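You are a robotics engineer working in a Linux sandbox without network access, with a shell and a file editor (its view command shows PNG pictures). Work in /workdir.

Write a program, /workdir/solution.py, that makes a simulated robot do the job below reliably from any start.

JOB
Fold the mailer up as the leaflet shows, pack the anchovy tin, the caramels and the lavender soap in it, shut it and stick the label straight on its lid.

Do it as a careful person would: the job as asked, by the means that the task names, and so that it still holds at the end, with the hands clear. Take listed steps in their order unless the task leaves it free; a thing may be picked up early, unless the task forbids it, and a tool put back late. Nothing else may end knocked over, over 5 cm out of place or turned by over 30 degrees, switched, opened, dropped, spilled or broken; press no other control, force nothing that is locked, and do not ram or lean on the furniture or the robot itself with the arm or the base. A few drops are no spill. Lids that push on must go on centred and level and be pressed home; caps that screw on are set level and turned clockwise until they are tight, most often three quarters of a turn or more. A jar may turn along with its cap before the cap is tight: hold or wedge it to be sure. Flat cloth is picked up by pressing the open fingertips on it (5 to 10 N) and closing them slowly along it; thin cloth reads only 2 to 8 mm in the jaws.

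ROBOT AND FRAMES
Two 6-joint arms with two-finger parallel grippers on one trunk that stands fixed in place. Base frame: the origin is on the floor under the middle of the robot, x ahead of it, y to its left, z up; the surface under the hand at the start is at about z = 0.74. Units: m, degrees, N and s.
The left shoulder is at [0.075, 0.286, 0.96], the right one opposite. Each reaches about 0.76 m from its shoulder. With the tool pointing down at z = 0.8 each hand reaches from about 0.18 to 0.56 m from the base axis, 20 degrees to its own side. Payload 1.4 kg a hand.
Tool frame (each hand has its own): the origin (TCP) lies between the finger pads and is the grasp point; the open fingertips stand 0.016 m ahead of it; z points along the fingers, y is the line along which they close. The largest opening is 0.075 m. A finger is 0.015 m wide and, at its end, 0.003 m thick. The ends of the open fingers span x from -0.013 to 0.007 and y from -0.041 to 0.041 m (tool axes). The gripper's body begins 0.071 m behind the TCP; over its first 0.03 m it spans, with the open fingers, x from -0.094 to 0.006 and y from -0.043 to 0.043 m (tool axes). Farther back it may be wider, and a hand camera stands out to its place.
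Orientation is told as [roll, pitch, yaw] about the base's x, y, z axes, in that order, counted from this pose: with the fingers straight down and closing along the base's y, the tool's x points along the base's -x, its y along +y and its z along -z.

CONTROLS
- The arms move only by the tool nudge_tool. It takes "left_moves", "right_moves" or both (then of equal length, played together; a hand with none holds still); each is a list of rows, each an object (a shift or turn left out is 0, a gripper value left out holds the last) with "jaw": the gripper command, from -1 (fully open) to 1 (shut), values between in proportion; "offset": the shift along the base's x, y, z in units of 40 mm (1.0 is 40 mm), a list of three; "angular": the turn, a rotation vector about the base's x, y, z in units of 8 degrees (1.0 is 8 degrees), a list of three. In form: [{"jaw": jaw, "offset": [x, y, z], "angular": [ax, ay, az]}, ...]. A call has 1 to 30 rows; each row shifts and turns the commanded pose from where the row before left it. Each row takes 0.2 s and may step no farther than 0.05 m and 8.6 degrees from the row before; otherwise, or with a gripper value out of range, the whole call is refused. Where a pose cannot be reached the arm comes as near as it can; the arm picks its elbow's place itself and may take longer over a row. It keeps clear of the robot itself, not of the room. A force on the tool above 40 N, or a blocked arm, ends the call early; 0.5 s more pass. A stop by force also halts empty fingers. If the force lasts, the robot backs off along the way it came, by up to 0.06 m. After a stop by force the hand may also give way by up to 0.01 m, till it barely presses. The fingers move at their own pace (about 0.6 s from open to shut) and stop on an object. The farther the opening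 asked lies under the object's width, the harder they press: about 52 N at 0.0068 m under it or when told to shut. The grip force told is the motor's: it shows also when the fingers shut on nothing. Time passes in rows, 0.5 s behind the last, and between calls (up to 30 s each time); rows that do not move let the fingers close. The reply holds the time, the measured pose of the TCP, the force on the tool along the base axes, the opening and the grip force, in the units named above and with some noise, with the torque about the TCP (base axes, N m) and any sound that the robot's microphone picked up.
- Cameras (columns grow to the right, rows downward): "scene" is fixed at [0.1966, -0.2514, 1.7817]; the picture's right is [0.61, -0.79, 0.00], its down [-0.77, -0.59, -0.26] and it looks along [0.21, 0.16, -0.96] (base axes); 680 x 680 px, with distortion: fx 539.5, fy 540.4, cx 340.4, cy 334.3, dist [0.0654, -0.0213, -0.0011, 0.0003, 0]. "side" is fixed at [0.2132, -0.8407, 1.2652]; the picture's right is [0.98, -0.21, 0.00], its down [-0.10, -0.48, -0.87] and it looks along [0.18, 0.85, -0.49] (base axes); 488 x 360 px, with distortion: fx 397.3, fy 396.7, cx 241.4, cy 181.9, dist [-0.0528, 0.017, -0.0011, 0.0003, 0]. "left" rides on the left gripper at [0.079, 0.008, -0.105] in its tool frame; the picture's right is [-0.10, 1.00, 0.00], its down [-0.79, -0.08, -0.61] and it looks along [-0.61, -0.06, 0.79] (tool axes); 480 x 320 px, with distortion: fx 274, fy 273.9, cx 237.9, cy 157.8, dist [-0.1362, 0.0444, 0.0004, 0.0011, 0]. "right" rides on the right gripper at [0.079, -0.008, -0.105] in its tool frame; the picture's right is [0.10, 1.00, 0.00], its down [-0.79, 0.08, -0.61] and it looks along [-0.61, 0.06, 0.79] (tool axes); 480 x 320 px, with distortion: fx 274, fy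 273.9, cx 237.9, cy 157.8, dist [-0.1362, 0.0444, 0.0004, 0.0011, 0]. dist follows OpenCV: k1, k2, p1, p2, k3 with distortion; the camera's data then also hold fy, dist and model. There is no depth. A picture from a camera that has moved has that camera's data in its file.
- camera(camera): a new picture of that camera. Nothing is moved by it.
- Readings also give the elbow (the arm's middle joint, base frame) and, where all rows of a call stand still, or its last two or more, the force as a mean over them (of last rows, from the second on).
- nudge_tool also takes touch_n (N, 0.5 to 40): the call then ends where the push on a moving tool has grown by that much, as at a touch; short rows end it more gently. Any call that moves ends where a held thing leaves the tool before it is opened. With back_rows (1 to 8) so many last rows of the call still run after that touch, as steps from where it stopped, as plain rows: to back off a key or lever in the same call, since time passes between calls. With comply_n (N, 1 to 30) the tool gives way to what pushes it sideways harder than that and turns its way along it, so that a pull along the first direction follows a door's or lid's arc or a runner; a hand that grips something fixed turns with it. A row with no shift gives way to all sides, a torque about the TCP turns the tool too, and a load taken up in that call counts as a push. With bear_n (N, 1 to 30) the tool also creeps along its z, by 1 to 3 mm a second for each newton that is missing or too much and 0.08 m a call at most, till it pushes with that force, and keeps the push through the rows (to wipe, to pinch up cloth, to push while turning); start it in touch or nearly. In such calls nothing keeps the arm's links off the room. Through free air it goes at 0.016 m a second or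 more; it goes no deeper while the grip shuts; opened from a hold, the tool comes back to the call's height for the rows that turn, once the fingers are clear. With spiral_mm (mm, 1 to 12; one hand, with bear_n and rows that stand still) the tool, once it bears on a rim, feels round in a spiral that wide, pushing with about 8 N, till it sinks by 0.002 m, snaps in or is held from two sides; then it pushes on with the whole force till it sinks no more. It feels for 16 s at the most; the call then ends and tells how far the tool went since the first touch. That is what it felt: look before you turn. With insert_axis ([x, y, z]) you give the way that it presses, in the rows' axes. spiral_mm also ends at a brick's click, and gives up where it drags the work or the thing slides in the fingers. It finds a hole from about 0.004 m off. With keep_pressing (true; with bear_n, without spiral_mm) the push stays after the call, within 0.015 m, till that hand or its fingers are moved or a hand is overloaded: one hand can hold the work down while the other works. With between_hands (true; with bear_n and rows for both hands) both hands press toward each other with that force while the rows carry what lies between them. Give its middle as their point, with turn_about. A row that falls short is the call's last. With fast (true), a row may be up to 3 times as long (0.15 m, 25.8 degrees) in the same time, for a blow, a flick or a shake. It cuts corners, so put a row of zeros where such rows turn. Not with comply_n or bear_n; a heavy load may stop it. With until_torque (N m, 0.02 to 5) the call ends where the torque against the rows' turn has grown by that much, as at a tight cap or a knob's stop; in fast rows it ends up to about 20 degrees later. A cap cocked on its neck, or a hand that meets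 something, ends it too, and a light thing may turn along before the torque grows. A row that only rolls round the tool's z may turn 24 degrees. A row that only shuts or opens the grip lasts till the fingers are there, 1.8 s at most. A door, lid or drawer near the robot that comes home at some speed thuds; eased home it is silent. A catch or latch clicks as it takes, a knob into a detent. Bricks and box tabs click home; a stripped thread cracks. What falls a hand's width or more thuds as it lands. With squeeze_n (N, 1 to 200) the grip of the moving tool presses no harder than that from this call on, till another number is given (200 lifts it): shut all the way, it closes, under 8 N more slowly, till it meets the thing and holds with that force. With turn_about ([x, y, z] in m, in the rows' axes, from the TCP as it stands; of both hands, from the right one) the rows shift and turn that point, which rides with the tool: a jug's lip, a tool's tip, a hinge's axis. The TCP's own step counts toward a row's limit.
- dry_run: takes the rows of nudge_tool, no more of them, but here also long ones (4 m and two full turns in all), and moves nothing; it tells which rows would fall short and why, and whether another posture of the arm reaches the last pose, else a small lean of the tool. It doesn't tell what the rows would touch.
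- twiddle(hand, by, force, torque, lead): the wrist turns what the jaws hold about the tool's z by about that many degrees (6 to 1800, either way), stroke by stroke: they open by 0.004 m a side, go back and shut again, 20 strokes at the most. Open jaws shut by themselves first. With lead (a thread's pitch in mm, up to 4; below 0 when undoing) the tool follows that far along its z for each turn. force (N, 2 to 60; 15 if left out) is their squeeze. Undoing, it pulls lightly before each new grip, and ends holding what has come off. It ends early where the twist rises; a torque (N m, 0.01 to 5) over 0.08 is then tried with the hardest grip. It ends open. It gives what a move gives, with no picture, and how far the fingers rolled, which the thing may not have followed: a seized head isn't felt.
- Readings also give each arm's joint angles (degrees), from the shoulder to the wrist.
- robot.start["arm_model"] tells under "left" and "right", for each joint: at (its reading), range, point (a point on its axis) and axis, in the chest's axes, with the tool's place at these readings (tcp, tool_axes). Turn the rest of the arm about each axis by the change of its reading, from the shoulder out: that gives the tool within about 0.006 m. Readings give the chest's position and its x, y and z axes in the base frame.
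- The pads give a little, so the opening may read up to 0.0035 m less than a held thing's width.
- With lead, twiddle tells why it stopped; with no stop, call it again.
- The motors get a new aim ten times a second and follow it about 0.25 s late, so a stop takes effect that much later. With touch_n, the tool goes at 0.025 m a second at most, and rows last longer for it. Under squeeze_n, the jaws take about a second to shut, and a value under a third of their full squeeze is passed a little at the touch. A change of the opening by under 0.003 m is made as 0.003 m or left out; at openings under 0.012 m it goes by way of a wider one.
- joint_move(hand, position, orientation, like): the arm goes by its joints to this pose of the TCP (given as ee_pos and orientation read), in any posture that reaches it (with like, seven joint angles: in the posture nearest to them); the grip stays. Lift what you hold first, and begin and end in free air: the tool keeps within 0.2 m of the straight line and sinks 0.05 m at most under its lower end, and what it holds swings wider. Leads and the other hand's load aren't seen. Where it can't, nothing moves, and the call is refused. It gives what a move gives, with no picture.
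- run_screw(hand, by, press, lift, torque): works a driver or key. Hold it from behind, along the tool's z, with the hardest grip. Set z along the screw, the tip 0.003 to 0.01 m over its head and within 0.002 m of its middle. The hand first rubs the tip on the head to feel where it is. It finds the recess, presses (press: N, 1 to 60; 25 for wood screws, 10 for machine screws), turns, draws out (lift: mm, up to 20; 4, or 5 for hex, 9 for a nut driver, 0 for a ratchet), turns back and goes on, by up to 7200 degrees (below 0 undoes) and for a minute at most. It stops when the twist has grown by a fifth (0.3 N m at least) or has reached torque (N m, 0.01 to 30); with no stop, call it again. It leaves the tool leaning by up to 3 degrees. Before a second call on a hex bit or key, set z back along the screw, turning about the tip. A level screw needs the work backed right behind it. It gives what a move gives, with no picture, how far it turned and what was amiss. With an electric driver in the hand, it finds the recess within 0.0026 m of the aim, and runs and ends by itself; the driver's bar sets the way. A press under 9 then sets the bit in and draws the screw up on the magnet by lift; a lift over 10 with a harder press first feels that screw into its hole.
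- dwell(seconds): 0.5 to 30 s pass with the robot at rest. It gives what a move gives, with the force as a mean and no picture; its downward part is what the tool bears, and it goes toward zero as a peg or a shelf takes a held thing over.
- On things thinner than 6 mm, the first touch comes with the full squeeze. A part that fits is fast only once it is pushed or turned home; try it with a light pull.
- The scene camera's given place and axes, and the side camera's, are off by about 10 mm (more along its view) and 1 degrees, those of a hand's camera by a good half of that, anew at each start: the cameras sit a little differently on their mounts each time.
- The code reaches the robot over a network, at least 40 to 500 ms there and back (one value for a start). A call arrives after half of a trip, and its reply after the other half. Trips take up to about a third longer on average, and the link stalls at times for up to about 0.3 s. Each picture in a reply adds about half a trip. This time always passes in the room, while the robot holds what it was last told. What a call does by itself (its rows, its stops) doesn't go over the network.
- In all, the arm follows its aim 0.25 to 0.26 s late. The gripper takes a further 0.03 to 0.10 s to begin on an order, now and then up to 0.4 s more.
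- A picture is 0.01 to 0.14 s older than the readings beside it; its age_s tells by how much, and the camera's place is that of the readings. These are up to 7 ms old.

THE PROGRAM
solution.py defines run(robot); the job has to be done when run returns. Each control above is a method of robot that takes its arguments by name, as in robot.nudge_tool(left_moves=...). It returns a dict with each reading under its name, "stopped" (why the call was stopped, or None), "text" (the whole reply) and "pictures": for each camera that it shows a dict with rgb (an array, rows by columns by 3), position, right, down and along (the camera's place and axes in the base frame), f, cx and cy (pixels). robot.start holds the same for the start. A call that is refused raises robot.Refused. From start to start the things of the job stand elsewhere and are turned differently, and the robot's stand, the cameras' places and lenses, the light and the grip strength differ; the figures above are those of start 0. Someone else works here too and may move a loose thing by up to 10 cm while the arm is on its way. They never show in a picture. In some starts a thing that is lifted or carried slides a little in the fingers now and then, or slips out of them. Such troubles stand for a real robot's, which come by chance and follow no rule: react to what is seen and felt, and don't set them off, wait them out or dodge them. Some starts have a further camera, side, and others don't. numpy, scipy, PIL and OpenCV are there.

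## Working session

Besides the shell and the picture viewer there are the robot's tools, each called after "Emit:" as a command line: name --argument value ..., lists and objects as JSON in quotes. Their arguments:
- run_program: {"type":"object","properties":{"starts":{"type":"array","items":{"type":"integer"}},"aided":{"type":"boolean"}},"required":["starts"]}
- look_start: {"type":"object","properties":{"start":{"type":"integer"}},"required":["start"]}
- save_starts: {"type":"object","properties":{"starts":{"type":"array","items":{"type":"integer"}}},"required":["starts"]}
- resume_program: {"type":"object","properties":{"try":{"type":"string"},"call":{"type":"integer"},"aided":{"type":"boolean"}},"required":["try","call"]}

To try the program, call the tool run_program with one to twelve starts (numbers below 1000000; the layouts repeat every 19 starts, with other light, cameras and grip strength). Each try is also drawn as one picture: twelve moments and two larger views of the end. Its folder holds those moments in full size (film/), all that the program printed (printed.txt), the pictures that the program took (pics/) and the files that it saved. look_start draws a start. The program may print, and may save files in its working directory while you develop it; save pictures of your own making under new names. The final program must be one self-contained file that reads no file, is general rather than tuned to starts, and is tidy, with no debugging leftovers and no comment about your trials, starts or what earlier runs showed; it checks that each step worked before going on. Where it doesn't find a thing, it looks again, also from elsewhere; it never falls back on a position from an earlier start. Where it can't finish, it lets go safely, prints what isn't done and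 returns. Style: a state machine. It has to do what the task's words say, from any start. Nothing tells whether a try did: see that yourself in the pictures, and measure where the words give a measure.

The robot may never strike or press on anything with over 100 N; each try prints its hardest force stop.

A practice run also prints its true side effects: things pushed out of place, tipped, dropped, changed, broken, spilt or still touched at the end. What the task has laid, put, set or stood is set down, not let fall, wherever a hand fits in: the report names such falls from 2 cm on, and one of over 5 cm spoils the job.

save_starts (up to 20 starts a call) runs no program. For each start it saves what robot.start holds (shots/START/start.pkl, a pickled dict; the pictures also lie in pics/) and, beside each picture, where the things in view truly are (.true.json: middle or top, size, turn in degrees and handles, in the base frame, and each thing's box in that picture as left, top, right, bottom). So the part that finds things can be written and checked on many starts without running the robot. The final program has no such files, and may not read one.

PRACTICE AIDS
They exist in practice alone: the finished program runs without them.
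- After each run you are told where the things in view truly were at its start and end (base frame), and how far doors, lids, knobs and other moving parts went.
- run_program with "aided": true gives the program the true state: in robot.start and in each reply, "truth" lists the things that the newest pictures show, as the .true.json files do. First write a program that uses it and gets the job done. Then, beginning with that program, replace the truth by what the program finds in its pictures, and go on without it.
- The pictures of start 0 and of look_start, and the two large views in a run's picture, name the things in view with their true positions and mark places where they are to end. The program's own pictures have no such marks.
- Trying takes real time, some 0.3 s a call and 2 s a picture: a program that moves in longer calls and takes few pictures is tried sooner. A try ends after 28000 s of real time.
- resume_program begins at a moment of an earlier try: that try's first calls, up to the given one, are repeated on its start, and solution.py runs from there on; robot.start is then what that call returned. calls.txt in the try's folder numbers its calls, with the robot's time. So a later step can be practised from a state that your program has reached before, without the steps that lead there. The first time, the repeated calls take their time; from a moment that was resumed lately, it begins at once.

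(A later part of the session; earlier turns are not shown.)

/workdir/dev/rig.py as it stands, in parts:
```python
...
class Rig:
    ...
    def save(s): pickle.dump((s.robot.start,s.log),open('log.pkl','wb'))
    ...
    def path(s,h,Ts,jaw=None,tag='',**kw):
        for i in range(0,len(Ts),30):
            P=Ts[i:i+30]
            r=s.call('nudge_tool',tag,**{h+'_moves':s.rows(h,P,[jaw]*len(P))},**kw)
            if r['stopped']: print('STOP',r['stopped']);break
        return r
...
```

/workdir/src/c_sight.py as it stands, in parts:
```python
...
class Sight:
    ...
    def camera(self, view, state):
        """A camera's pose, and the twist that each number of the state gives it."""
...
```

```bash
cd /workdir; cat src/z_job.py; ls runs/106_start315; cat runs/106_start315/printed.txt
```

```text
# ---------------------------------------------------------------- the job

# A step: whether it is done, its moves, the choices of arguments for them, and how far creases may be folded afterwards.
Step = namedtuple("Step", "name done moves ways ranges")
ATTEMPTS, MISHAPS = 7, 30
# For each kind of crease: its first and its greatest fold, the angle to which it should spring back, and the least that will do.
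FOLDS = {"back": (156, 162, 90, 74), "front": (158, 164, 90, 74), "ear": (142, 158, 86, 66), "wing": (155, 165, 92, 74),
         "tuck": (105, 125, 55, 38)}


class Job(Planner):
    """The state machine. Each state is a method that gives the next state."""

    def __init__(self, hands):
        super().__init__(hands)
        self.step, self.way, self.attempts, self.mishaps, self.surveyed = None, None, Counter(), [], False

    def further(self, crease):
        """How far to fold a crease for it to spring back as it should."""
        first, most, aim, least = FOLDS[crease.split()[-1]]
        last, angle = self.folds.get(crease, 0.0), self.angles[crease]
        return first if last < first or angle < least - 15 else min(last + max(aim - angle, 0.0) / 0.55, most)

    def stays(self, crease, short):
        """Whether a crease is no more than so many degrees short of its angle, or will do and can't be folded farther."""
        _, most, aim, least = FOLDS[crease.split()[-1]]
        return self.angles[crease] > (least if self.folds.get(crease, 0.0) >= most else aim - short)

    def agenda(self):
        """The steps in their order."""
        a, further, stays, sides = self.angles, self.further, self.stays, ("right", "left")
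        begun = bool(self.locked) or max(a[c] for c in CREASES if "ear" in c) > 30
        back = {("back",): (20, 116), ("lid",): (-16, 24), **{(h + " wing",): (-8, 32) for h in HANDS},
                **{(h + " back ear",): (-24, 12) for h in HANDS}}
        steps = [Step("crease the front and back walls", min(a["front"], a["back"]) > 24, "crease_walls", [(h,) for h in sides],
                      {("back",): (0, 72), ("front",): (0, 72)}),
                 Step("raise the back wall", a["back"] > 43, "overfold_back", [(h, 105) for h in HANDS], back),
                 Step("stand the back wall up", begun or stays("back", 5), "overfold_back", [(h, further("back")) for h in HANDS], back),
                 Step("stand the front wall up", begun or stays("front", 5), "overfold_front", [(h, further("front")) for h in sides],
                      {("front",): (20, 116), **{(h + " front ear",): (-24, 12) for h in HANDS}})]
        for hand, end in (("right", "front"), ("left", "front"), ("right", "back"), ("left", "back")):
            ear = f"{hand} {end} ear"
            steps.append(Step(f"fold the {ear} in", a[hand + " outer"] > 35 or stays(ear, 11), "fold_ear",
                              [(hand, end, further(ear))], {(ear,): (-20, 120)}))
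        for hand in sides:
            bends = {(hand + " outer",): (0, 96), (hand + " top", hand + " inner"): (0, 30)}
            steps.append(Step(f"raise the {hand} side", a[hand + " outer"] > 35, "raise_side", [(hand,)], bends))
            steps.append(Step(f"roll the {hand} side in", hand in self.locked, "roll_side", [(hand, twist) for twist in (8, 15)],
                              {(hand + " outer",): (0, 96), (hand + " top",): (0, 92), (hand + " inner",): (0, 116),
                               ("front",): (68, 96), ("back",): (68, 96),
                               **{(f"{OTHER[hand]} {end} ear",): (40, 108) for end in ("front", "back")}}))
        steps += [Step(f"pack the {name}", name in self.stowed, "pack", [(name,)], {}) for name in GOODS]
        steps.append(Step("draw the goods off the walls", self.huddled, "huddle", [()], {}))
        for hand in sides:
            wing = hand + " wing"
            steps.append(Step(f"fold the {wing} in", a["lid"] > 60 or stays(wing, 11), "fold_wing", [(hand, further(wing))],
                              {("lid",): (-20, 28), (wing,): (0, 120)}))
        steps.append(Step("crease the tuck flap", a["lid"] > 60 or stays("tuck", 10), "crease_tuck", [(further("tuck"),)],
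                          {("lid",): (-20, 28), ("tuck",): (0, 100)}))
        steps.append(Step("shut the lid", "lid" in self.square, "shut_lid", [(110,)], {("lid",): (0, 96)}))
        steps.append(Step("stick the label on", self.labelled, "stick_label", [self.label_grip()], {}))
        return steps

    def withdraw(self, hand):
        """Ease any push, let go of the card, and draw back; a load stays in the jaws."""
        arm = self.hands[hand]
        if hand in self.loads and self.hands.carrying and not self.holding(self.carried):
            self.release(hand, 0.075)
        self.hands.ease(hand)
        if hand not in self.loads and arm.opening > 0.0015:
            self.hands.grip(hand, jaws_at(min(arm.opening + 0.02, 0.075)), squeeze_n=200)
        arm.contact, router = TIP, self.router(hand)
        if arm.tip[2] < TABLE + 0.14:
            ways = [shifted(arm.goal, 0.07 * unit(way)) for way in (-arm.goal[:3, 2], UP - arm.goal[:3, 2], UP, arm.points[0] - arm.tip)]
            self.hands.go(hand, max(ways, key=lambda T: router.room(line(arm.goal, T, 0.01)).sum()), step=0.012)

    # ------------------------------------------------------------ states

    def surveying(self):
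        self.survey()
        self.surveyed = True
        return "choosing"

    def choosing(self):
        self.step = next((step for step in self.agenda() if not step.done), None)
        if self.step is None:
            return "finishing"
        self.attempts[self.step.name] += 1
        return "arranging" if self.attempts[self.step.name] <= ATTEMPTS else "finishing"

    def arranging(self):
        attempts = self.attempts[self.step.name]
        enough = np.inf if self.way is None else LEAST * (attempts - 1.5 if self.loads else max(1, attempts))
        if self.mishaps[-2:] == [("arranging", self.step.name)] * 2:
            enough = -2 * LEAST
        self.way, room = self.arrange([step for step in self.agenda() if not step.done], enough)
        return "working" if room > -LEAST or attempts > 2 else "choosing"

    def working(self):
        self.trace(f"== {self.step.name} {self.way}")
        print(f"{self.hands.reply['clock']:.0f} s: {self.step.name}")
        getattr(self, self.step.moves)(*self.way)
        return "checking"

    def checking(self):
        for hand in HANDS:
            self.park(hand)
        self.expect(self.check(self.step.ranges, 0.005), "the mailer can't be seen")
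        if self.step.moves == "roll_side" and self.attempts[self.step.name] > 1 and self.angles[self.way[0] + " outer"] > 82:
            self.lock(self.way[0])
        if self.step.moves == "shut_lid" and "lid" in self.square:
            self.check_lid()
        return "choosing"

    def recovering(self):
        """Get the hands clear, and find out how things stand."""
        if len(self.mishaps) > MISHAPS:
            return "finishing"
        if not self.surveyed:
            return "surveying"
        for move in (self.withdraw, self.park):
            for hand in sorted(HANDS, key=lambda h: h == self.holder):
                with suppress(Trouble):
                    move(hand)
        if not self.reassess(self.step.ranges):
            self.seek(["mailer"])
        loose = [name for name in GOODS if name not in self.stowed and not (self.hands.carrying and name == self.carried)]
        if self.step.moves == "pack" and self.mishaps.count(("working", self.step.name)) > 1:
            self.sight.heights.pop(self.way[0], None)
        lost = [thing for thing in ["feeder"] * (not self.peeled) + loose if not self.locate(thing, 0.003)]
        if lost:
            self.seek(lost)
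        return "choosing"

    def finishing(self):
        for hand in HANDS:
            with suppress(Trouble, self.hands.robot.Refused):
                if hand in self.loads:
                    self.put_back(hand)
                self.rise(hand, 0.1)
                self.park(hand) if self.surveyed else self.stand_aside(hand)
        left = [step.name for step in self.agenda() if not step.done] if self.surveyed else ["find the things"]
        left += ["get the label straight"] * self.askew
        print("Not done: " + "; ".join(left) if left else "The mailer is folded, packed, shut and labelled.")

    def advance(self, state):
        """Go through one state. Gives the next, or None at the end."""
        try:
            return getattr(self, state)()
        except Exception as trouble:
            print(f"While {state}{f' ({self.step.name})' if self.step else ''}: {trouble}")
            self.trace("caught")
            self.mishaps.append((state, self.step and self.step.name))
            if self.step and (isinstance(trouble, Moved) or state == "arranging"):
                self.attempts[self.step.name] -= 0.75 if isinstance(trouble, Moved) else 0.5
            return None if state == "finishing" else "recovering"


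def run(robot):
    job, state = Job(Hands(robot)), "surveying"
    while state:
        state = job.advance(state)
calls.txt
film
film.png
pics
printed.txt
solution.py
259 s: crease the front and back walls
385 s: raise the back wall
446 s: stand the back wall up
517 s: stand the front wall up
590 s: fold the right front ear in
660 s: fold the left front ear in
729 s: fold the right back ear in
798 s: fold the left back ear in
867 s: raise the right side
947 s: roll the right side in
1083 s: raise the left side
1162 s: roll the left side in
1241 s: pack the anchovy tin
1282 s: pack the caramels
1331 s: pack the lavender soap
1376 s: draw the goods off the walls
1376 s: fold the right wing in
1457 s: fold the left wing in
1572 s: crease the tuck flap
1632 s: shut the lid
1691 s: stick the label on
While working (stick the label on): the mailer has moved
1852 s: stick the label on
While working (stick the label on): the mailer has moved
1956 s: stick the label on
While working (stick the label on): the mailer has moved
2054 s: stick the label on
While working (stick the label on): the mailer has moved
2160 s: stick the label on
While working (stick the label on): the mailer has moved
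2217 s: stick the label on
While working (stick the label on): the label isn't on the lid
2458 s: stick the label on
While working (stick the label on): the label isn't on the lid
While arranging (stick the label on): the mailer can't be seen
While arranging (stick the label on): the mailer can't be seen
2812 s: stick the label on
While working (stick the label on): the label isn't on the lid
3066 s: stick the label on
While working (stick the label on): the mailer has moved
3128 s: stick the label on
While working (stick the label on): the mailer has moved
3197 s: stick the label on
While working (stick the label on): the mailer has moved
3282 s: stick the label on
While working (stick the label on): the label isn't on the lid
Not done: stick the label on
```

```bash
cd /workdir; cat src/d_base.py
```

```text
# ---------------------------------------------------------------- looking and getting about

AHEAD, LEFT = np.array([1.0, 0.0, 0.0]), np.array([0.0, 1.0, 0.0])
SPINE = np.array([0.007, 0.0, 0.016])  # the end of the fingers' straight edge
AREAS = {"mailer": (0.18, 0.62, -0.3, 0.38), "feeder": (0.25, 0.8, -0.65, 0.2), "leaflet": (0.5, 0.95, -0.4, 0.5),
         **{name: (0.15, 0.8, -0.62, 0.68) for name in GOODS}}
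YAWS = {"mailer": np.arange(0, 360, 6), "feeder": np.arange(-70, 71, 10), "leaflet": np.arange(-32, 33, 4),
        **{name: np.arange(0, 180, 15) for name in GOODS}}


class Moved(Trouble):
    """A thing is no longer where the hand set out for."""


def jaws_at(opening):
    return 1 - 2 * opening / 0.075


def sided(hand, yaw, ahead, leftward):
    """Tool axes as given for work on the left side, mirrored for the right."""
    return aim(SIDE[hand] * yaw, ahead, SIDE[hand] * leftward)


def agreement(marks, name):
    """How many marks of a thing or a panel the pictures should show, and the share of them that they do."""
    agreed = [ok for *owners, ok in marks if name in owners]
    return len(agreed), sum(agreed) / max(len(agreed), 1)


class Worker:
    """Looks at the things and moves the hands among them. Poses called local are in the mailer's frame."""

    def __init__(self, hands):
        self.hands, self.sight = hands, Sight(hands)
        self.angles, self.square = dict.fromkeys(CREASES, 0.0), set()
        self.loads, self.edges, self.views, self.marks = {}, [], [], []

    @property
    def box(self):
        return self.sight.pose("mailer")

    def expect(self, condition, otherwise):
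        if not condition:
            raise Trouble(otherwise)

    def trace(self, text, hand=None, tip=TIP):
        pass

    # ------------------------------------------------------------ looking

    def take_views(self, cameras=None):
        """New pictures; a hand that presses on something is bent, and takes none."""
        self.views = [self.sight.view(c) for c in cameras or self.sight.cameras if c not in HANDS or length(self.hands[c].push) < 5]

    def tell_creases(self):
        self.sight.state[STATE["creases"]] = np.radians([self.angles[c] for c in CREASES])

    def fit(self, things, slack):
        """Fit to the newest pictures; slack holds the creases that are in more doubt than usual."""
        self.tell_creases()
        return self.sight.fit(self.views, things, [0.5 if c in self.square else slack.get(c, 2.0 if self.angles[c] else 0.7) for c in CREASES])

    def search(self, thing, near=False):
        """Search the newest pictures for a thing: near its last place, or all over."""
        area, yaws, height = AREAS.get(thing), YAWS.get(thing), TABLE
        if near:
            x, y, height = self.sight.pose(thing)[:3, 3]
            area = (x - 0.14, x + 0.14, y - 0.14, y + 0.14)
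            yaws = heading(self.sight.pose(thing)) + np.arange(-60, 61, 6) if thing in ("mailer", "label") else yaws
        self.tell_creases()
        pose, match = self.sight.find(self.views, thing, area, yaws, height, self.edges)
        self.trace(f"search {thing} {match:.2f}")
        return pose if match > (0.2 if thing == "leaflet" else 0.5 if thing in GOODS else 0.45) else None

    def locate(self, thing, stirred=0.0, slack={}, anywhere=False):
        """Measure a thing in the newest pictures, where it may have shifted by so much.

        Gives the share of its edges that agree, or 0 if it wasn't seen. A good whose edges glint is taken as it was found.
        """
        sight, tries = self.sight, []
        for searching in (False, True):
            kept, known = (sight.state.copy(), sight.doubt.copy(), dict(sight.heights)), thing in sight.heights
            pose = self.search(thing, known and not anywhere) if searching else sight.pose(thing) if known else None
            if pose is not None:
                shift = 0.012 if searching else stirred
                sight.suppose(thing, pose, shift, shift * (300 if thing == "mailer" else 700))
                state, doubt, marks = self.fit([thing], slack)
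                count, share = agreement(marks, thing)
                self.trace(f"locate {thing} {count} {share:.2f}")
                if count >= 8:
                    tries.append((share - 0.1 * searching, pose, state, doubt, marks))
                if searching and thing in GOODS:
                    tries.append((0.46, pose, sight.state.copy(), sight.doubt.copy(), []))
            sight.state, sight.doubt, sight.heights = kept
            if tries and tries[-1][0] > 0.72:
                break
        share, pose, state, doubt, self.marks = max(tries, key=lambda t: t[0], default=(0,) * 5)
        if share < 0.45:
            return 0.0
        sight.heights[thing] = pose[2, 3]
        sight.accept(state, doubt)
        if thing == "mailer":
            for crease, angle in zip(CREASES, np.degrees(state[STATE["creases"]])):
                if crease not in self.square and (self.angles[crease] or crease in slack):
                    self.angles[crease] = angle
        return share

    def look(self, stirred=0.003, slack={}, cameras=None):
        """Look at the mailer. Tells whether it was seen."""
        self.take_views(cameras)
        return self.locate("mailer", stirred, slack)

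    def measure(self, creases, low, high):
        """Find in the newest pictures how far some creases, which bend alike, are folded."""
        self.tell_creases()
        step, expected = 4.0 / len(creases), self.angles[creases[0]]
        angles = np.arange(low, high + 1.0, step) + 1e-3
        moving = "floor" if creases[0] == self.sight.root else creases[0]
        best = angles[(self.sight.scan(self.views, creases, angles, step, moving) - 0.04 * abs(angles - expected)).argmax()]
        new, old = self.sight.scan(self.views, creases, [best, expected], step, "floor")
        self.trace(f"scan {creases[0]} {expected:.0f} {best:.0f} {new - old:.0f}")
        if new - old > 0.05 * abs(best - expected):
            self.angles.update(dict.fromkeys(creases, best))

    def check(self, ranges, stirred=0.003):
        """Look at the mailer after work on some creases; ranges tells for each group how far it may be folded now."""
        self.take_views()
        return self.assess(ranges, stirred)

    def assess(self, ranges, stirred):
        """Measure the creases that were worked on, and any other whose panel isn't where it should be."""
        ranges = {group: span for group, span in ranges.items() if group[0] not in self.square}
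        worked, before = [crease for group in ranges for crease in group], dict(self.angles)
        seen = self.locate("mailer", stirred, dict.fromkeys(worked, 6.0))
        for group, span in ranges.items():
            self.measure(group, *span)
        seen = self.locate("mailer", 0.001 if seen else stirred, dict.fromkeys(worked, 2.5))
        if not seen:
            self.angles.update(before)
        counts = {c: agreement(self.marks, c) for c in CREASES if seen and c not in worked and c not in self.square
                  and not ("ear" in c and self.angles[c.split()[0] + " outer"] > 35)}
        strays = [crease for crease, (count, share) in counts.items() if count >= 10 and share < 0.45]
        for crease in strays:
            self.measure((crease,), -20 * ("ear" in crease), 116)
        return self.locate("mailer", 0.001, dict.fromkeys(strays, 2.5)) if strays else seen

    def reassess(self, ranges):
        """Look at the mailer after a mishap: till its sides are up, it may lie on its floor or on its back."""
        sight, outcomes = self.sight, []
        self.take_views()
        for root in ("floor", "back") if 3 < max(self.angles["back"], 90 * (("back",) in ranges)) else ("floor",):
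            kept = sight.state.copy(), sight.doubt.copy(), dict(self.angles)
            sight.root = root
            outcomes.append((self.assess(ranges, 0.008) + 0.03 * (root == "floor"), root, sight.state, sight.doubt, self.angles))
            sight.state, sight.doubt, self.angles = kept
            if outcomes[0][0] > 0.85:
                break
        share, sight.root, state, doubt, self.angles = max(outcomes, key=lambda outcome: outcome[0])
        sight.accept(state, doubt)
        return share > 0.4

    # ------------------------------------------------------------ getting about

    def solid(self, thing):
        """A slab that covers a thing other than the mailer."""
        pose = self.sight.pose(thing)
        if thing == "feeder":
            return Slab(pose, np.vstack([FEEDER, LABEL]), FEEDER_TOP + 0.002)
        if thing == "leaflet":
            return Slab(pose @ LEAFLET @ frame(-0.05 * UP), rectangle(0.3, 0.425) + [0.148, 0], 0.05)
        return Slab(pose, rectangle(*GOODS[thing]["size"][:2]), GOODS[thing]["size"][2])

    def solids(self, *but):
        return [self.solid(thing) for thing in self.sight.heights if thing not in ("mailer", "label") + but]

    def panels(self):
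        """The local pose of each panel."""
        poses = folded(self.angles)
        return {name: inverse(poses[self.sight.root]) @ poses[name] for name in PANELS}

    def outline(self):
        """Local points along the edges of the panels."""
        panels = self.panels()
        return np.vstack([place(panels[p.name], np.vstack([p.corners, p.marks[1::3, :3]])) for p in PARTS if p.thing == "mailer"])

    def router(self, hand, jaw=None, but=()):
        opening = self.hands[hand].opening if jaw is None else 0.075 * (1 - jaw) / 2
        raised = [Slab(self.box @ T, PANELS[name][3], CARD) for name, T in self.panels().items() if abs(T[2, 2] - 1) + abs(T[2, 3]) > 0.003]
        return Router(self.hands, hand, raised + self.solids(*but), opening, self.loads.get(hand))

    def rise(self, hand, height):
        """Lift a hand to a height: straight up, or where its arm is stretched, toward the shoulder."""
        arm = self.hands[hand]
        lift, inward = TABLE + height - place(arm.goal, TIP)[2], unit((arm.points[0] - arm.goal[:3, 3]) * [1, 1, 0])
        if lift > 0.002:
            ends = [shifted(arm.goal, lift * (UP + share * inward)) for share in (0, 0.3, 0.7)]
            self.hands.go(hand, max(ends, key=lambda T: min(arm.slack(arm.posture(T)), 0.0)))

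    def travel(self, hand, pose, height, jaw=None):
        """To a pose, by way of a height over the table."""
        self.rise(hand, min(height, 0.1))
        self.hands.anchor(hand)
        router, fall = self.router(hand, jaw), max(0.0, TABLE + height - place(pose, TIP)[2])
        ways = [way * fall * share for share in (1, 0.5) for way in (UP, UP / 2 + pose[:3, 2] / min(2 * pose[2, 2], -1), pose[:3, 2] / min(pose[2, 2], -0.5))]
        above = max((shifted(pose, way) for way in ways), key=lambda T: min(0.012, router.room(line(pose, T, 0.02)).min()))
        self.trace(f"room {hand[0]} {router.room(line(pose, above, 0.02) + [pose]).min() * 1e3:.0f}")
        self.hands.go(hand, *router.route(above), pose, jaw=jaw, rest=1, free=True)

    def reach(self, hand, local, height, jaw=None):
        self.travel(hand, self.box @ local, height, jaw)

    def approach(self, hand, local, height, jaw=None):
        """Travel to a local pose, and make sure there that the mailer has stayed."""
        aimed = self.box @ local
        self.reach(hand, local, height, jaw)
        seen = self.look(cameras=["scene", *HANDS]) or self.look(0.01)
        if not seen or length((self.box @ local - aimed)[:3, 3]) > 0.012:
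            raise Moved("the mailer has moved")
        if length(gap(self.box @ local, self.hands[hand].goal)[:3]) > 0.0015:
            self.go(hand, local, step=0.004, rest=1, free=True)

    def park(self, hand):
        """Wait beside the mailer, with the camera on it."""
        x, y = self.box[:2, 3]
        pose = tip_at([max(x - 0.07, 0.29), y + SIDE[hand] * 0.25, TABLE + 0.16], sided(hand, -25, 8, -14))
        if length(gap(pose, self.hands[hand].goal)) > 0.04:
            self.travel(hand, pose, 0.12)

    def go(self, hand, *poses, push=None, **options):
        """Straight lines through local poses, with a local push."""
        self.hands.go(hand, *[self.box @ T for T in poses], push=None if push is None else self.box[:3, :3] @ push, **options)

    def follow(self, paths, jaws=None, pushes={}, **options):
        """Paths of local poses, with local pushes."""
        self.hands.follow({h: [self.box @ T for T in path] for h, path in paths.items()}, jaws,
                          pushes={h: np.asarray(p) @ self.box[:3, :3].T for h, p in pushes.items()}, **options)

    def press(self, hand, push, rows=3):
        self.hands.press(hand, self.box[:3, :3] @ push, rows)

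    def take_along(self, hands, shifts):
        """Move a thing on which these hands press over the table, by a stack of ever greater shifts."""
        arms = {h: self.hands[h] for h in hands}
        paths = {h: shifts @ tip_at(place(arm.pose, arm.contact), arm.goal[:3, :3], arm.contact) for h, arm in arms.items()}
        drags = {h: 2 * unit(np.gradient(place(paths[h], arm.contact), axis=0) + 1e-9) for h, arm in arms.items()}
        self.hands.follow(paths, pushes={h: drags[h] - 4 * UP for h in arms}, rest=2)
        summed = np.zeros((len(arms), 3))
        for _ in range(4):
            lags = np.array([place(arm.goal, arm.contact) - place(arm.pose, arm.contact) for arm in arms.values()]) * [1, 1, 0]
            self.trace(f"lags {lags[:, :2].ravel() * 1e3}")
            if length(lags).max() < 0.003:
                break
            for arm, lag, more in zip(arms.values(), lags, 150 * summed):
                arm.push = 2 * lag / max(length(lag), 0.004) + more - (4 + 0.6 * length(more)) * UP
            summed += np.clip(lags, -0.008, 0.008)
            self.hands.send({h: [arm.correct()] * 3 for h, arm in arms.items()})

    def lift_off(self, hands):
        arms = {h: self.hands[h] for h in hands}
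        self.hands.follow({h: [arm.goal] * 2 for h, arm in arms.items()}, pushes=dict.fromkeys(arms, -3 * UP))
        self.hands.follow({h: line(arm.goal, shifted(arm.goal, 0.025 * UP), 0.008) for h, arm in arms.items()})
        for arm in arms.values():
            arm.contact = TIP

    # ------------------------------------------------------------ the survey

    def stand_aside(self, hand, x=0.28, y=0.5):
        pose = tip_at([x, SIDE[hand] * y, TABLE + 0.23], sided(hand, 0, 0, 0))
        self.hands.anchor(hand)
        jaw = None if hand in self.loads else OPEN
        self.hands.go(hand, *self.router(hand, jaw).route(pose), jaw=jaw, rest=1, free=True)

    def calibrate(self, hand):
        """Look at the blank from many sides, which tells the errors of the arm and of its camera."""
        views, mount = [], self.sight.view(hand).mount
        for swing in ((0, 0, 0), (-40, 22, 5), (-95, 8, -12), (-55, -6, -38), (0, 25, -20), (35, 8, -48), (85, 0, -35), (50, -10, -15)):
            R, router = sided(hand, *swing), self.router(hand, OPEN)
            ray = R @ unit([-0.42, 0, 1])
            target = place(self.box, [0.05, 0, 0])
            poses = [tip_at(target + shift - far * ray, R, mount[:3, 3]) for far in (0.3, 0.35)
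                     for shift in np.array([(x, SIDE[hand] * y, 0) for y in (0, 0.06, 0.12) for x in (0, -0.05, 0.05, -0.1)])]
            poses = [T for T, room in zip(poses, router.room(poses)) if room > 0.025 and place(T, TIP)[2] > TABLE + 0.115]
            if poses:
                self.hands.go(hand, *router.route(poses[0]), rest=1, free=True)
                self.look(cameras=[hand], stirred=0.0001)
                views += self.views
        self.expect(len(views) > 3, f"the {hand} hand can't look at the blank")
        self.sight.find_fingertips(hand, views)

    def seek(self, things):
        """Find things, from one place after another till all are found."""
        for x, y in ((0.28, 0.5), (0.26, 0.34), (0.24, 0.57), (0.37, 0.24)):
            for hand in sorted(HANDS, key=lambda h: -SIDE[h] * self.hands[h].tip[1]):
                self.stand_aside(hand, x, y)
            self.take_views()
            self.edges = max(self.edges, self.sight.table_edges(self.views[0]), key=len)
            if "leaflet" in things and self.search("leaflet") is not None:
                self.sight.suppose("leaflet", self.search("leaflet"))
            things = [t for t in things if not (t in self.sight.heights if t == "leaflet" else self.locate(t, 0.004, anywhere=True))]
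            if not things:
                return
        self.expect(things == ["leaflet"], f"not found: {', '.join(things)}")

    def survey(self):
        self.hands.limber()
        self.seek(["mailer"])
        for hand in HANDS:
            self.calibrate(hand)
            self.stand_aside(hand)
        self.seek(["mailer", "feeder", "leaflet", *GOODS])
```

```bash
cd /workdir; sed -n 1045,1100p runs/106_start315/calls.txt; ls runs/106_start315/pics | grep -E '^10[5-9]' | grep png; ls runs/106_start315/film
```

```text
1045 1614.5 s nudge_tool
1046 1615.8 s nudge_tool
1047 1617.5 s nudge_tool
1048 1619.0 s nudge_tool
1049 1620.7 s nudge_tool
1050 1621.6 s joint_move
1051 1625.8 s nudge_tool
1052 1626.7 s joint_move
1053 1631.7 s nudge_tool
1054 1631.9 s camera
1055 1632.2 s camera
1056 1632.6 s camera
1057 1632.9 s camera
1058 1635.3 s joint_move
1059 1640.7 s nudge_tool
1060 1640.9 s camera
1061 1641.3 s camera
1062 1641.6 s camera
1063 1643.0 s nudge_tool
1064 1644.1 s nudge_tool
1065 1645.2 s nudge_tool
1066 1646.8 s nudge_tool
1067 1648.3 s nudge_tool
1068 1649.8 s nudge_tool
1069 1651.8 s nudge_tool
1070 1653.3 s nudge_tool
1071 1654.8 s nudge_tool
1072 1656.3 s nudge_tool
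1073 1657.8 s nudge_tool
1074 1658.9 s nudge_tool
1075 1660.2 s nudge_tool
1076 1662.2 s nudge_tool
1077 1663.7 s nudge_tool
1078 1665.2 s nudge_tool
1079 1666.8 s nudge_tool
1080 1682.5 s dwell
1081 1684.0 s nudge_tool
1082 1685.5 s nudge_tool
1083 1687.0 s nudge_tool
1084 1687.9 s joint_move
1085 1690.8 s nudge_tool
1086 1691.1 s camera
1087 1691.4 s camera
1088 1691.7 s camera
1089 1692.0 s camera
1090 1697.0 s joint_move
1091 1700.2 s nudge_tool
1092 1701.1 s joint_move
1093 1705.0 s nudge_tool
1094 1705.2 s camera
1095 1705.5 s camera
1096 1708.2 s nudge_tool
1097 1709.3 s nudge_tool
1098 1710.5 s nudge_tool
1099 1711.6 s nudge_tool
1100 1714.5 s nudge_tool
1050_side.png
1051_left.png
1052_right.png
1061_scene.png
1062_left.png
1063_right.png
1069_scene.png
1070_right.png
1089_scene.png
1090_side.png
1091_left.png
1092_right.png
1095_scene.png
1096_left.png
1097_right.png
00_0s.png
01_2409s.png
02_2711s.png
03_2899s.png
04_3003s.png
05_3056s.png
06_3128s.png
07_3197s.png
08_3258s.png
09_3286s.png
10_3323s.png
11_3389s.png
```

```bash
cd /workdir; python - <<'E'
from PIL import Image
import glob
d='runs/106_start315/pics/'
fs=['1049_scene.png','1050_side.png','1051_left.png','1052_right.png','1089_scene.png','1090_side.png','1091_left.png','1092_right.png']
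import os
ims=[]
for f in fs:
    if not os.path.exists(d+f): print('no',f); continue
    im=Image.open(d+f).convert('RGB')
    if 'scene' in f: im=im.crop((140,180,540,480)).resize((480,360))
    else: im=im.resize((480,360))
    ims.append(im)
W=Image.new('RGB',(480*4,720))
for i,im in enumerate(ims): W.paste(im,((i%4)*480,(i//4)*360))
W.save('/tmp/m.png')
E
ls runs/106_start315/pics | grep -E '^10[0-9][0-9]' | grep png; cat dev/full.sh dev/res.sh; cat dev/rig2.py
```

```text
1002_scene.png
1003_left.png
1031_scene.png
1032_side.png
1033_left.png
1034_right.png
1039_scene.png
1040_left.png
1041_right.png
1045_scene.png
1046_side.png
1049_scene.png
1050_side.png
1051_left.png
1052_right.png
1061_scene.png
1062_left.png
1063_right.png
1069_scene.png
1070_right.png
1089_scene.png
1090_side.png
1091_left.png
1092_right.png
1095_scene.png
1096_left.png
1097_right.png
#!/bin/bash
cat > /workdir/solution.py <<EOF
import sys; sys.path.insert(0,'/workdir/dev')
from rig2 import *
def run(robot):
    w,spy=begin(robot); drive(w,'surveying',mishaps=8,tries=5)
EOF
cat /workdir/solution.py
#!/bin/bash
# res.sh RUN_start CALL "drive args"
cat > /workdir/solution.py <<EOT
import sys; sys.path.insert(0,'/workdir/dev')
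from rig2 import *
def run(robot):
    w,spy=begin(robot,'$1',$2); drive(w,$3)
EOT
cat /workdir/solution.py
"""Harness for the vision-driven program: tracing against truth, snapshots, look logs."""
from devrun import *
from sol import *
import time,copy,traceback
cv2.setNumThreads(1)
NAMES={'mailer front wall':'front','mailer back wall':'back','mailer lid':'lid','mailer tuck flap':'tuck'}
for h in HANDS:
    NAMES.update({f'mailer {h} front ear':f'{h} front ear',f'mailer {h} back ear':f'{h} back ear',f'mailer {h} lid wing':f'{h} wing',f'mailer {h} outer wall':f'{h} outer',f'mailer {h} wall top':f'{h} top',f'mailer {h} inner wall':f'{h} inner'})
AB={n:(''.join(w[0] for w in n.split()).upper()) for n in CREASES}
def true_pose(spy,n):
    t=spy.truth.get('label' if n=='feeder' else n)
    return t and on_table(*t['centre'][:2],t['yaw']+90*(n in('mailer','feeder','label')))
def felt(self):
    """The force with which the tip pushes, from how far the joints are held back."""
    levers = self.levers(self.q)
    torque = (self.wanted() - self.q) * STIFFNESS + levers.T @ self.push
    trust = 1 / (FRICTION * STIFFNESS)
    return np.linalg.lstsq(levers.T * trust[:, None], torque * trust, rcond=None)[0]
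Arm.felt=felt
def _trace(self,text,hand=None,tip=TIP):
    spy=getattr(self.hands,'robot',None)
    if spy is None: return
    s=''
    if text=='caught':
        if not isinstance(sys.exc_info()[1],Trouble): traceback.print_exc(file=sys.stdout)
        return
    if hand:
        a=self.hands[hand];I=inverse(self.box)
        s=f" {hand[0]} {place(I@a.pose,tip)*1e3} miss {(place(I@a.goal,tip)-place(I@a.pose,tip))*1e3} felt {I[:3,:3]@a.felt()}"
    print(f"  [{spy.n}] {text}{s}")
Worker.trace=_trace
_view=Sight.view
def view(self,camera,picture=None):
    v=_view(self,camera,picture);spy=self.hands.robot;v.n=getattr(spy,'n',0)
    if hasattr(spy,'fresh'): v.fresh=set(spy.fresh)
    return v
Sight.view=view
_locate=Worker.locate
def locate(self,thing,stirred=0.0,slack={},anywhere=False):
    spy=self.hands.robot
    if spy is None: return _locate(self,thing,stirred,slack,anywhere)
    rec=(thing,stirred,slack,self.sight.state.copy(),self.sight.doubt.astype(np.float32),dict(self.sight.heights),self.sight.root,dict(self.angles),[v.n for v in self.views])
    for v in self.views:
        if v.n not in spy.views:
            w=copy.copy(v);w.rgb=cv2.imencode('.png',np.clip(v.rgb*150,0,255).astype(np.uint8))[1];w.hidden=cv2.imencode('.png',v.hidden.astype(np.uint8))[1];w.shades={};spy.views[v.n]=1;pickle.dump(('view',v.n,w),spy.looks)
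    t0=time.time();ok=_locate(self,thing,stirred,slack,anywhere);fresh=set().union(*[v.fresh for v in self.views]);pickle.dump(('look',spy.n,rec,spy.truth,fresh),spy.looks);spy.looks.flush()
    s=f"  [{spy.n}] SEE {thing} {'' if ok else 'UNSEEN'}"
    if thing in self.sight.heights:
        P=self.sight.pose(thing);T=true_pose(spy,thing) if thing!='feeder' or not getattr(self,'peeled',0) else None;s+=' %.0f %.0f y%.1f'%(*P[:2,3]*1e3,heading(P))
        if T is not None: s+=' err %.0f %.0f %.1f'%(*(P-T)[:2,3]*1e3,wrap(heading(P)-heading(T),180 if thing in GOODS else 360))
    if thing=='mailer':
        tr={NAMES[n]:t['now'] for n,t in spy.truth.items() if n in NAMES and n in fresh};last=spy.__dict__.setdefault('lastA',{})
        for c,a in self.angles.items():
            if abs(a-last.get(c,0))>2 or (c in tr and abs(a-tr[c])>4): s+=f" {AB[c]}={a:.0f}"+(f"({tr[c]:.0f})" if c in tr else '');last[c]=a
    print(s,'%.1fs'%(time.time()-t0));return ok
Worker.locate=locate
def top():
    return getattr(S,'Job',Worker)
def begin(robot,run=None,n=0):
    spy=Spy(robot,n);spy.views={};spy.looks=open('looks.pkl','wb');pickle.dump(('start',robot.start),spy.looks);sys.stdout=open('trace.txt','w',buffering=1)
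    if run is None: w=top()(Hands(spy))
    else:
        w,tr=restore(run,n);w.__class__=top();w.hands.robot=spy;spy.truth={**tr,**spy.truth};w.views=[]
        if 'rolled' in w.__dict__: w.square=set();w.locked=set();[w.lock(h) for h in w.__dict__.pop('rolled')]
        for k,v in top()(w.hands).__dict__.items(): w.__dict__.setdefault(k,v)
        if isinstance(w.mishaps,int): w.mishaps=[]
        if isinstance(w.stowed,set): w.stowed={n:w.bed(n) for n in w.stowed}
    return w,spy
def keep(w):
    v=w.views;w.views=[];st=w.__dict__.pop('step',None);snap((w,w.hands.robot.truth),w.hands);w.views=v;w.step=st
def drive(w,state='choosing',until=None,most=99,mishaps=3,tries=3):
    """Run the state machine; stop before a step whose name holds `until`."""
    spy=w.hands.robot;n=0;n0=spy.n;t0=time.time()
    try:
        while state:
            if state=='choosing' and spy.n>n0: keep(w)
            if state=='recovering' and len(w.mishaps)>mishaps or state=='arranging' and w.attempts[w.step.name]>tries: break
            if state=='arranging':
                n+=1
                if n>most or until and until in w.step.name: break
            if hasattr(w,'advance'): state=w.advance(state)
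            else: state=getattr(w,state)()
    except Exception: traceback.print_exc(file=sys.stdout)
    finally: print('END',state,spy.n,'%.0fs'%(time.time()-t0),time.strftime('%H:%M'),spy.angles(),'|',spy.box());finish(spy)
_init=Trouble.__init__
def _ti(s,*a): _init(s,*a);print('  !!',*a,[f.name for f in traceback.extract_stack()][-6:-1])
Trouble.__init__=_ti
def finish(spy):
    import resource
    print('cpu %.0fs mem %dMB'%(time.process_time(),resource.getrusage(0).ru_maxrss/1024));sys.stdout.flush();sys.stdout=sys.__stdout__
```

View /tmp/m.png

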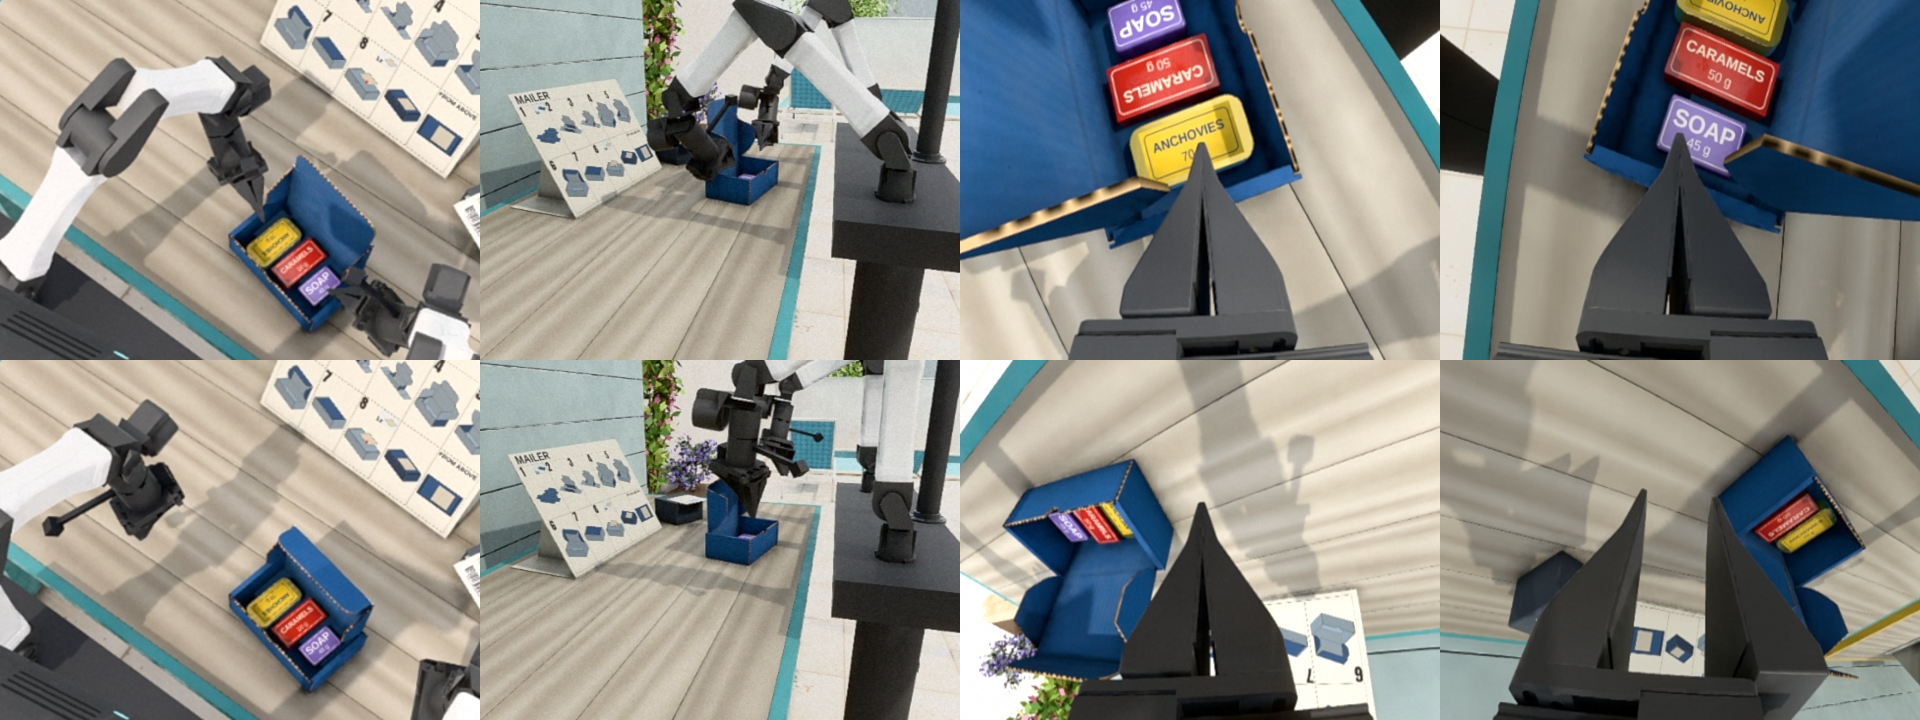

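```bash
cd /workdir; ls runs/106_start315/pics | grep -E '^11[0-9][0-9]' | grep png | tr '\n' ' '; python - <<'E'
from PIL import Image
import glob,os
d='runs/106_start315/pics/'
fs=sorted(os.path.basename(f) for f in glob.glob(d+'*.png') if 1095<=int(os.path.basename(f).split('_')[0])<=1131)
print(fs)
ims=[]
for f in fs[:9]:
    im=Image.open(d+f).convert('RGB')
    if 'scene' in f: im=im.crop((260,300,500,480)).resize((640,480),Image.LANCZOS)
    elif 'side' in f: im=im.crop((170,80,370,230)).resize((640,480),Image.LANCZOS)
    else: im=im.resize((640,427))
    ims.append(im)
W=Image.new('RGB',(640*3,480*3))
for i,im in enumerate(ims): W.paste(im,((i%3)*640,(i//3)*480))
W.save('/tmp/m.png')
E
```

```text
1121_scene.png 1122_side.png 1123_left.png 1124_right.png 1129_right.png 1130_scene.png 1137_scene.png 1138_side.png 1139_left.png 1140_right.png 1143_scene.png 1144_left.png 1145_right.png 1155_scene.png 1156_side.png 1157_left.png 1158_right.png 1161_scene.png 1162_left.png 1163_right.png 1164_scene.png 1165_side.png 1166_left.png 1167_right.png 1177_scene.png 1178_side.png 1179_left.png 1180_right.png 1185_scene.png 1186_left.png 1187_right.png 1191_scene.png 1192_side.png 1198_scene.png 1199_side.png ['1095_scene.png', '1096_left.png', '1097_right.png', '1121_scene.png', '1122_side.png', '1123_left.png', '1124_right.png', '1129_right.png', '1130_scene.png']
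```

View /tmp/m.png

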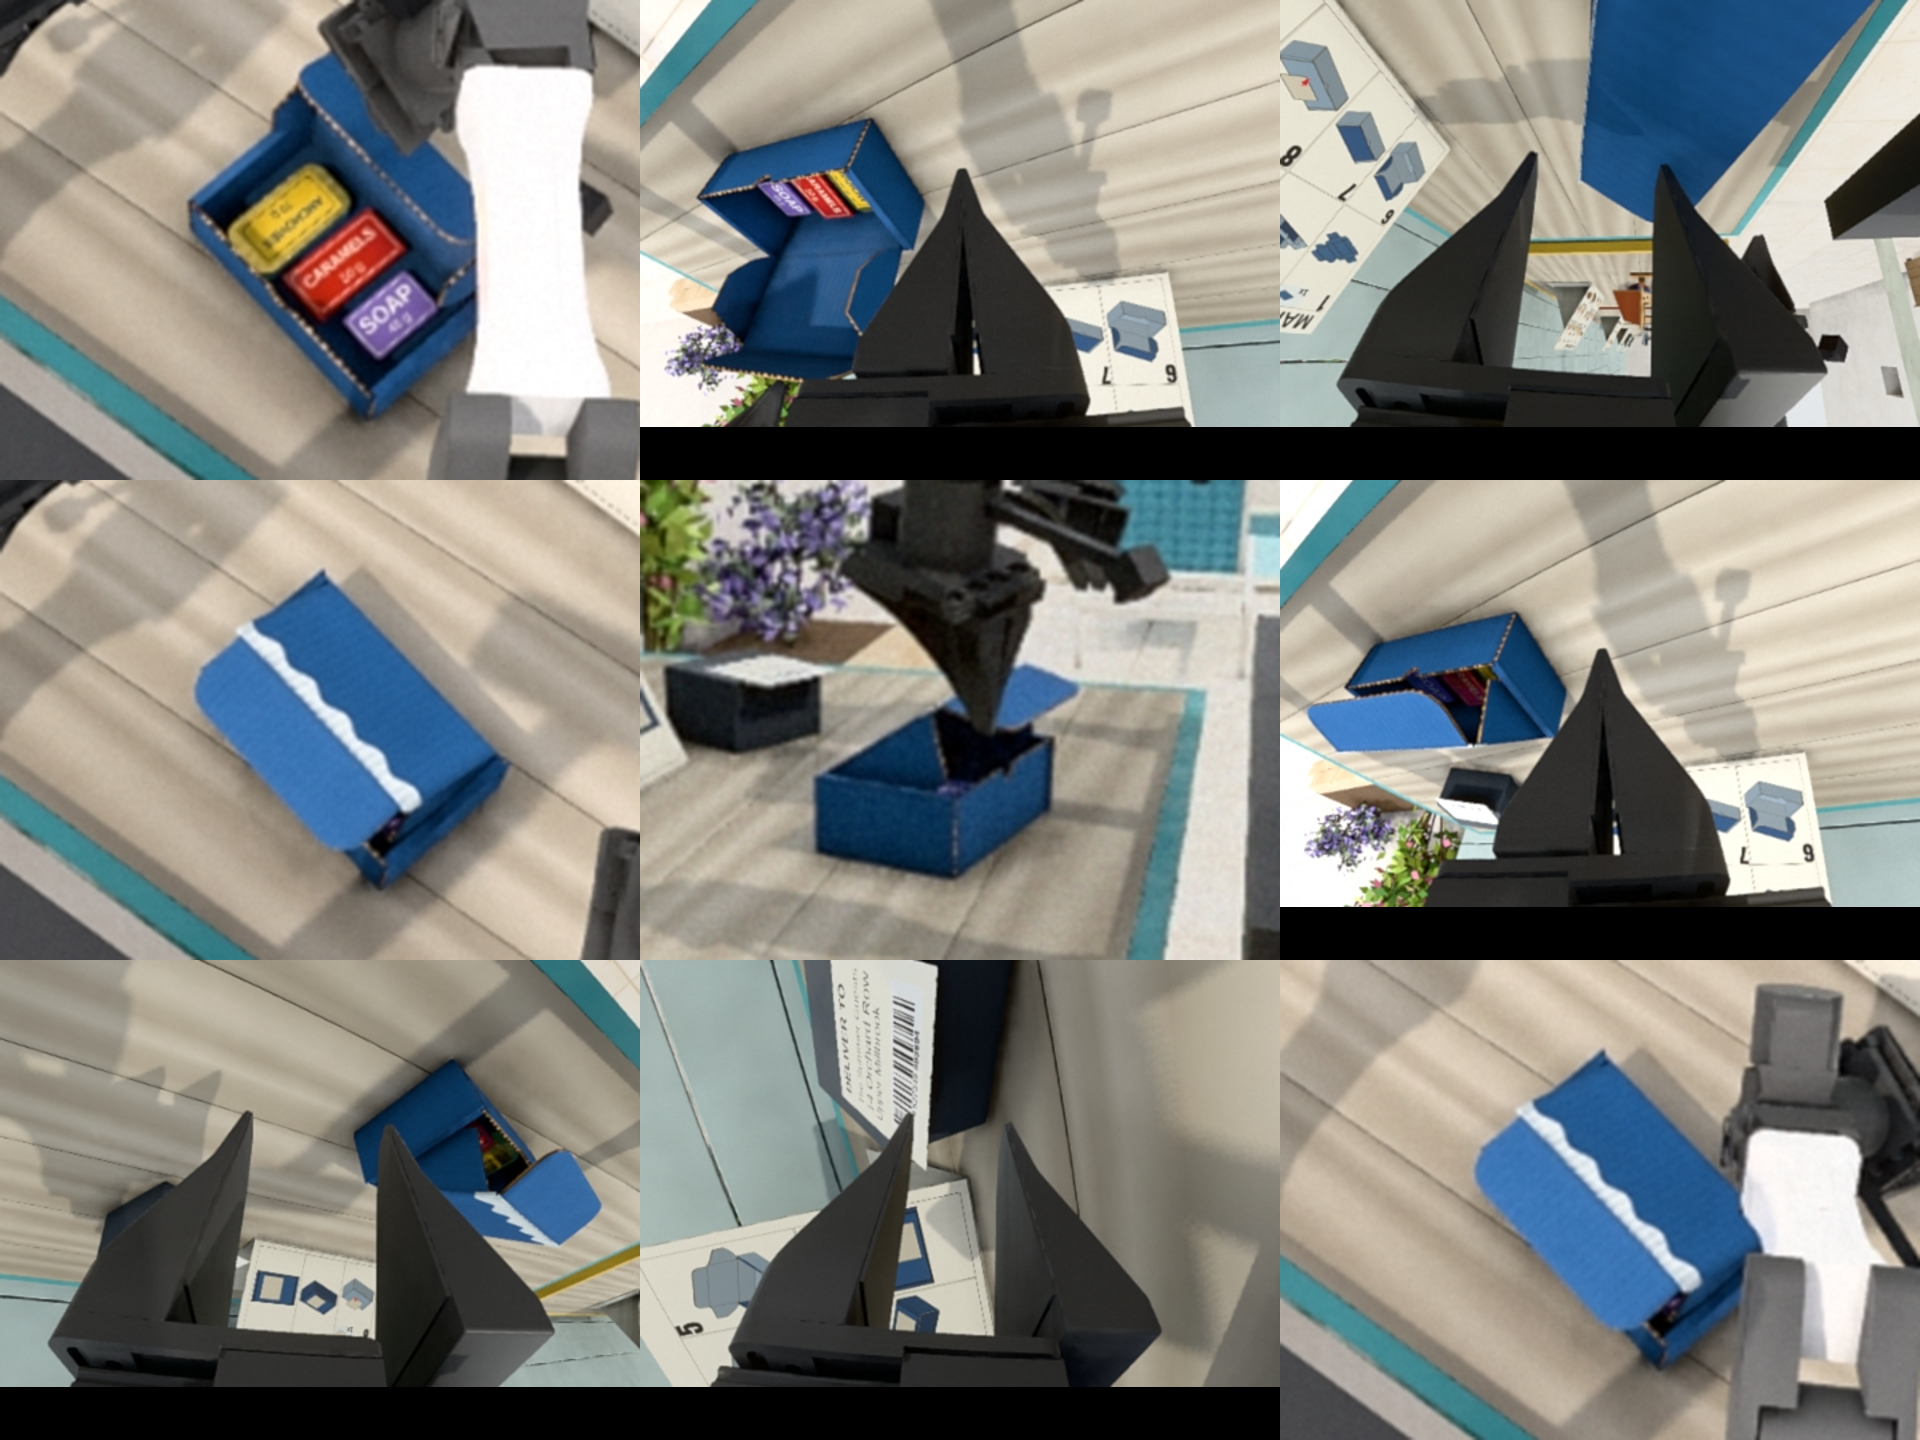

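```bash
cd /workdir; cat > solution.py <<'E'
def run(robot):
    print({k: v for k, v in robot.start.items() if k.startswith('right') or k in ('clock','stopped')})
    for c in ('scene', 'side', 'left', 'right'):
        r = robot.camera(camera=c)
        for t in r.get('truth', []):
            print(c, {k: v for k, v in t.items() if k not in ('box', 'size')})
E
grep -n "def scan" -A32 src/c_sight.py
```

```text
317:    def scan(self, views, creases, angles, step, panel):
318-        """For each of these angles of some creases, how well the pictures agree with a panel and those that hang on it."""
319-        scores, spots = [], [STATE["creases"].start + CREASES.index(c) for c in creases]
320-        for angle in angles:
321-            state, score = self.state.copy(), 0.0
322-            state[spots], state[STATE["creases"].stop:] = np.radians(angle), 0
323-            for marks in self.all_marks(views, state, lambda part: part.thing == "mailer" and panel in hinges(part.name) + ["floor"]):
324-                swing = abs(marks["rows"][:, spots].sum(1)) * np.radians(step)
325-                score += np.where(np.isfinite(self.misses(marks, state, 1.5 + 2 * marks["noise"] + swing / 2)), 1, -0.6).sum()
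326-            scores.append(score)
327-        return np.array(scores)
328-
329-    def from_above(self, view, tests, grid):
330-        """A picture laid on a grid: above zero where it has a colour, below where it hasn't, zero where it can't be seen."""
331-        signs = (2 * view.coloured(tests) - 0.6) * (1 - view.hidden)
332-        return view.sample(signs, view.pixels(self.camera(view, self.state)[0], grid))
333-
334-    def outline(self, view, thing, pose, height):
335-        """A thing at a pose as a camera would lay it on a level plane: 1 on its colour, -1 round it, else 0."""
336-        eye, panels = self.camera(view, self.state)[0][:3, 3], folded(dict(zip(CREASES, np.degrees(self.state[STATE["creases"]]))))
337-        shapes = []
338-        for part in PARTS:
339-            if part.thing == thing:
340-                corners = place(pose @ (panels[part.name] if thing == "mailer" else part.pose), part.corners)
341-                laid = eye + (corners - eye) * ((eye[2] - height) / np.maximum(eye[2] - corners[:, 2:], 0.4 * (eye[2] - height)))
342-                shapes.append((np.round((laid - pose[:3, 3])[:, 1::-1] / GRID * 16).astype(np.int32), (thing, part.name) != ("feeder", "label")))
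343-        half = max(abs(shape).max() for shape, _ in shapes) // 16 + 6
344-        inside, ring = np.zeros((2, 2 * half + 1, 2 * half + 1), np.uint8)
345-        for shape, own in shapes:
346-            cv2.fillConvexPoly(inside, cv2.convexHull(shape + 16 * half), int(own), shift=4)
347-            cv2.fillConvexPoly(ring, cv2.convexHull(shape + 16 * half), 1, shift=4)
348-        return 2.0 * np.float32(inside) - cv2.dilate(ring, np.ones((9, 9), np.uint8))
349-
```

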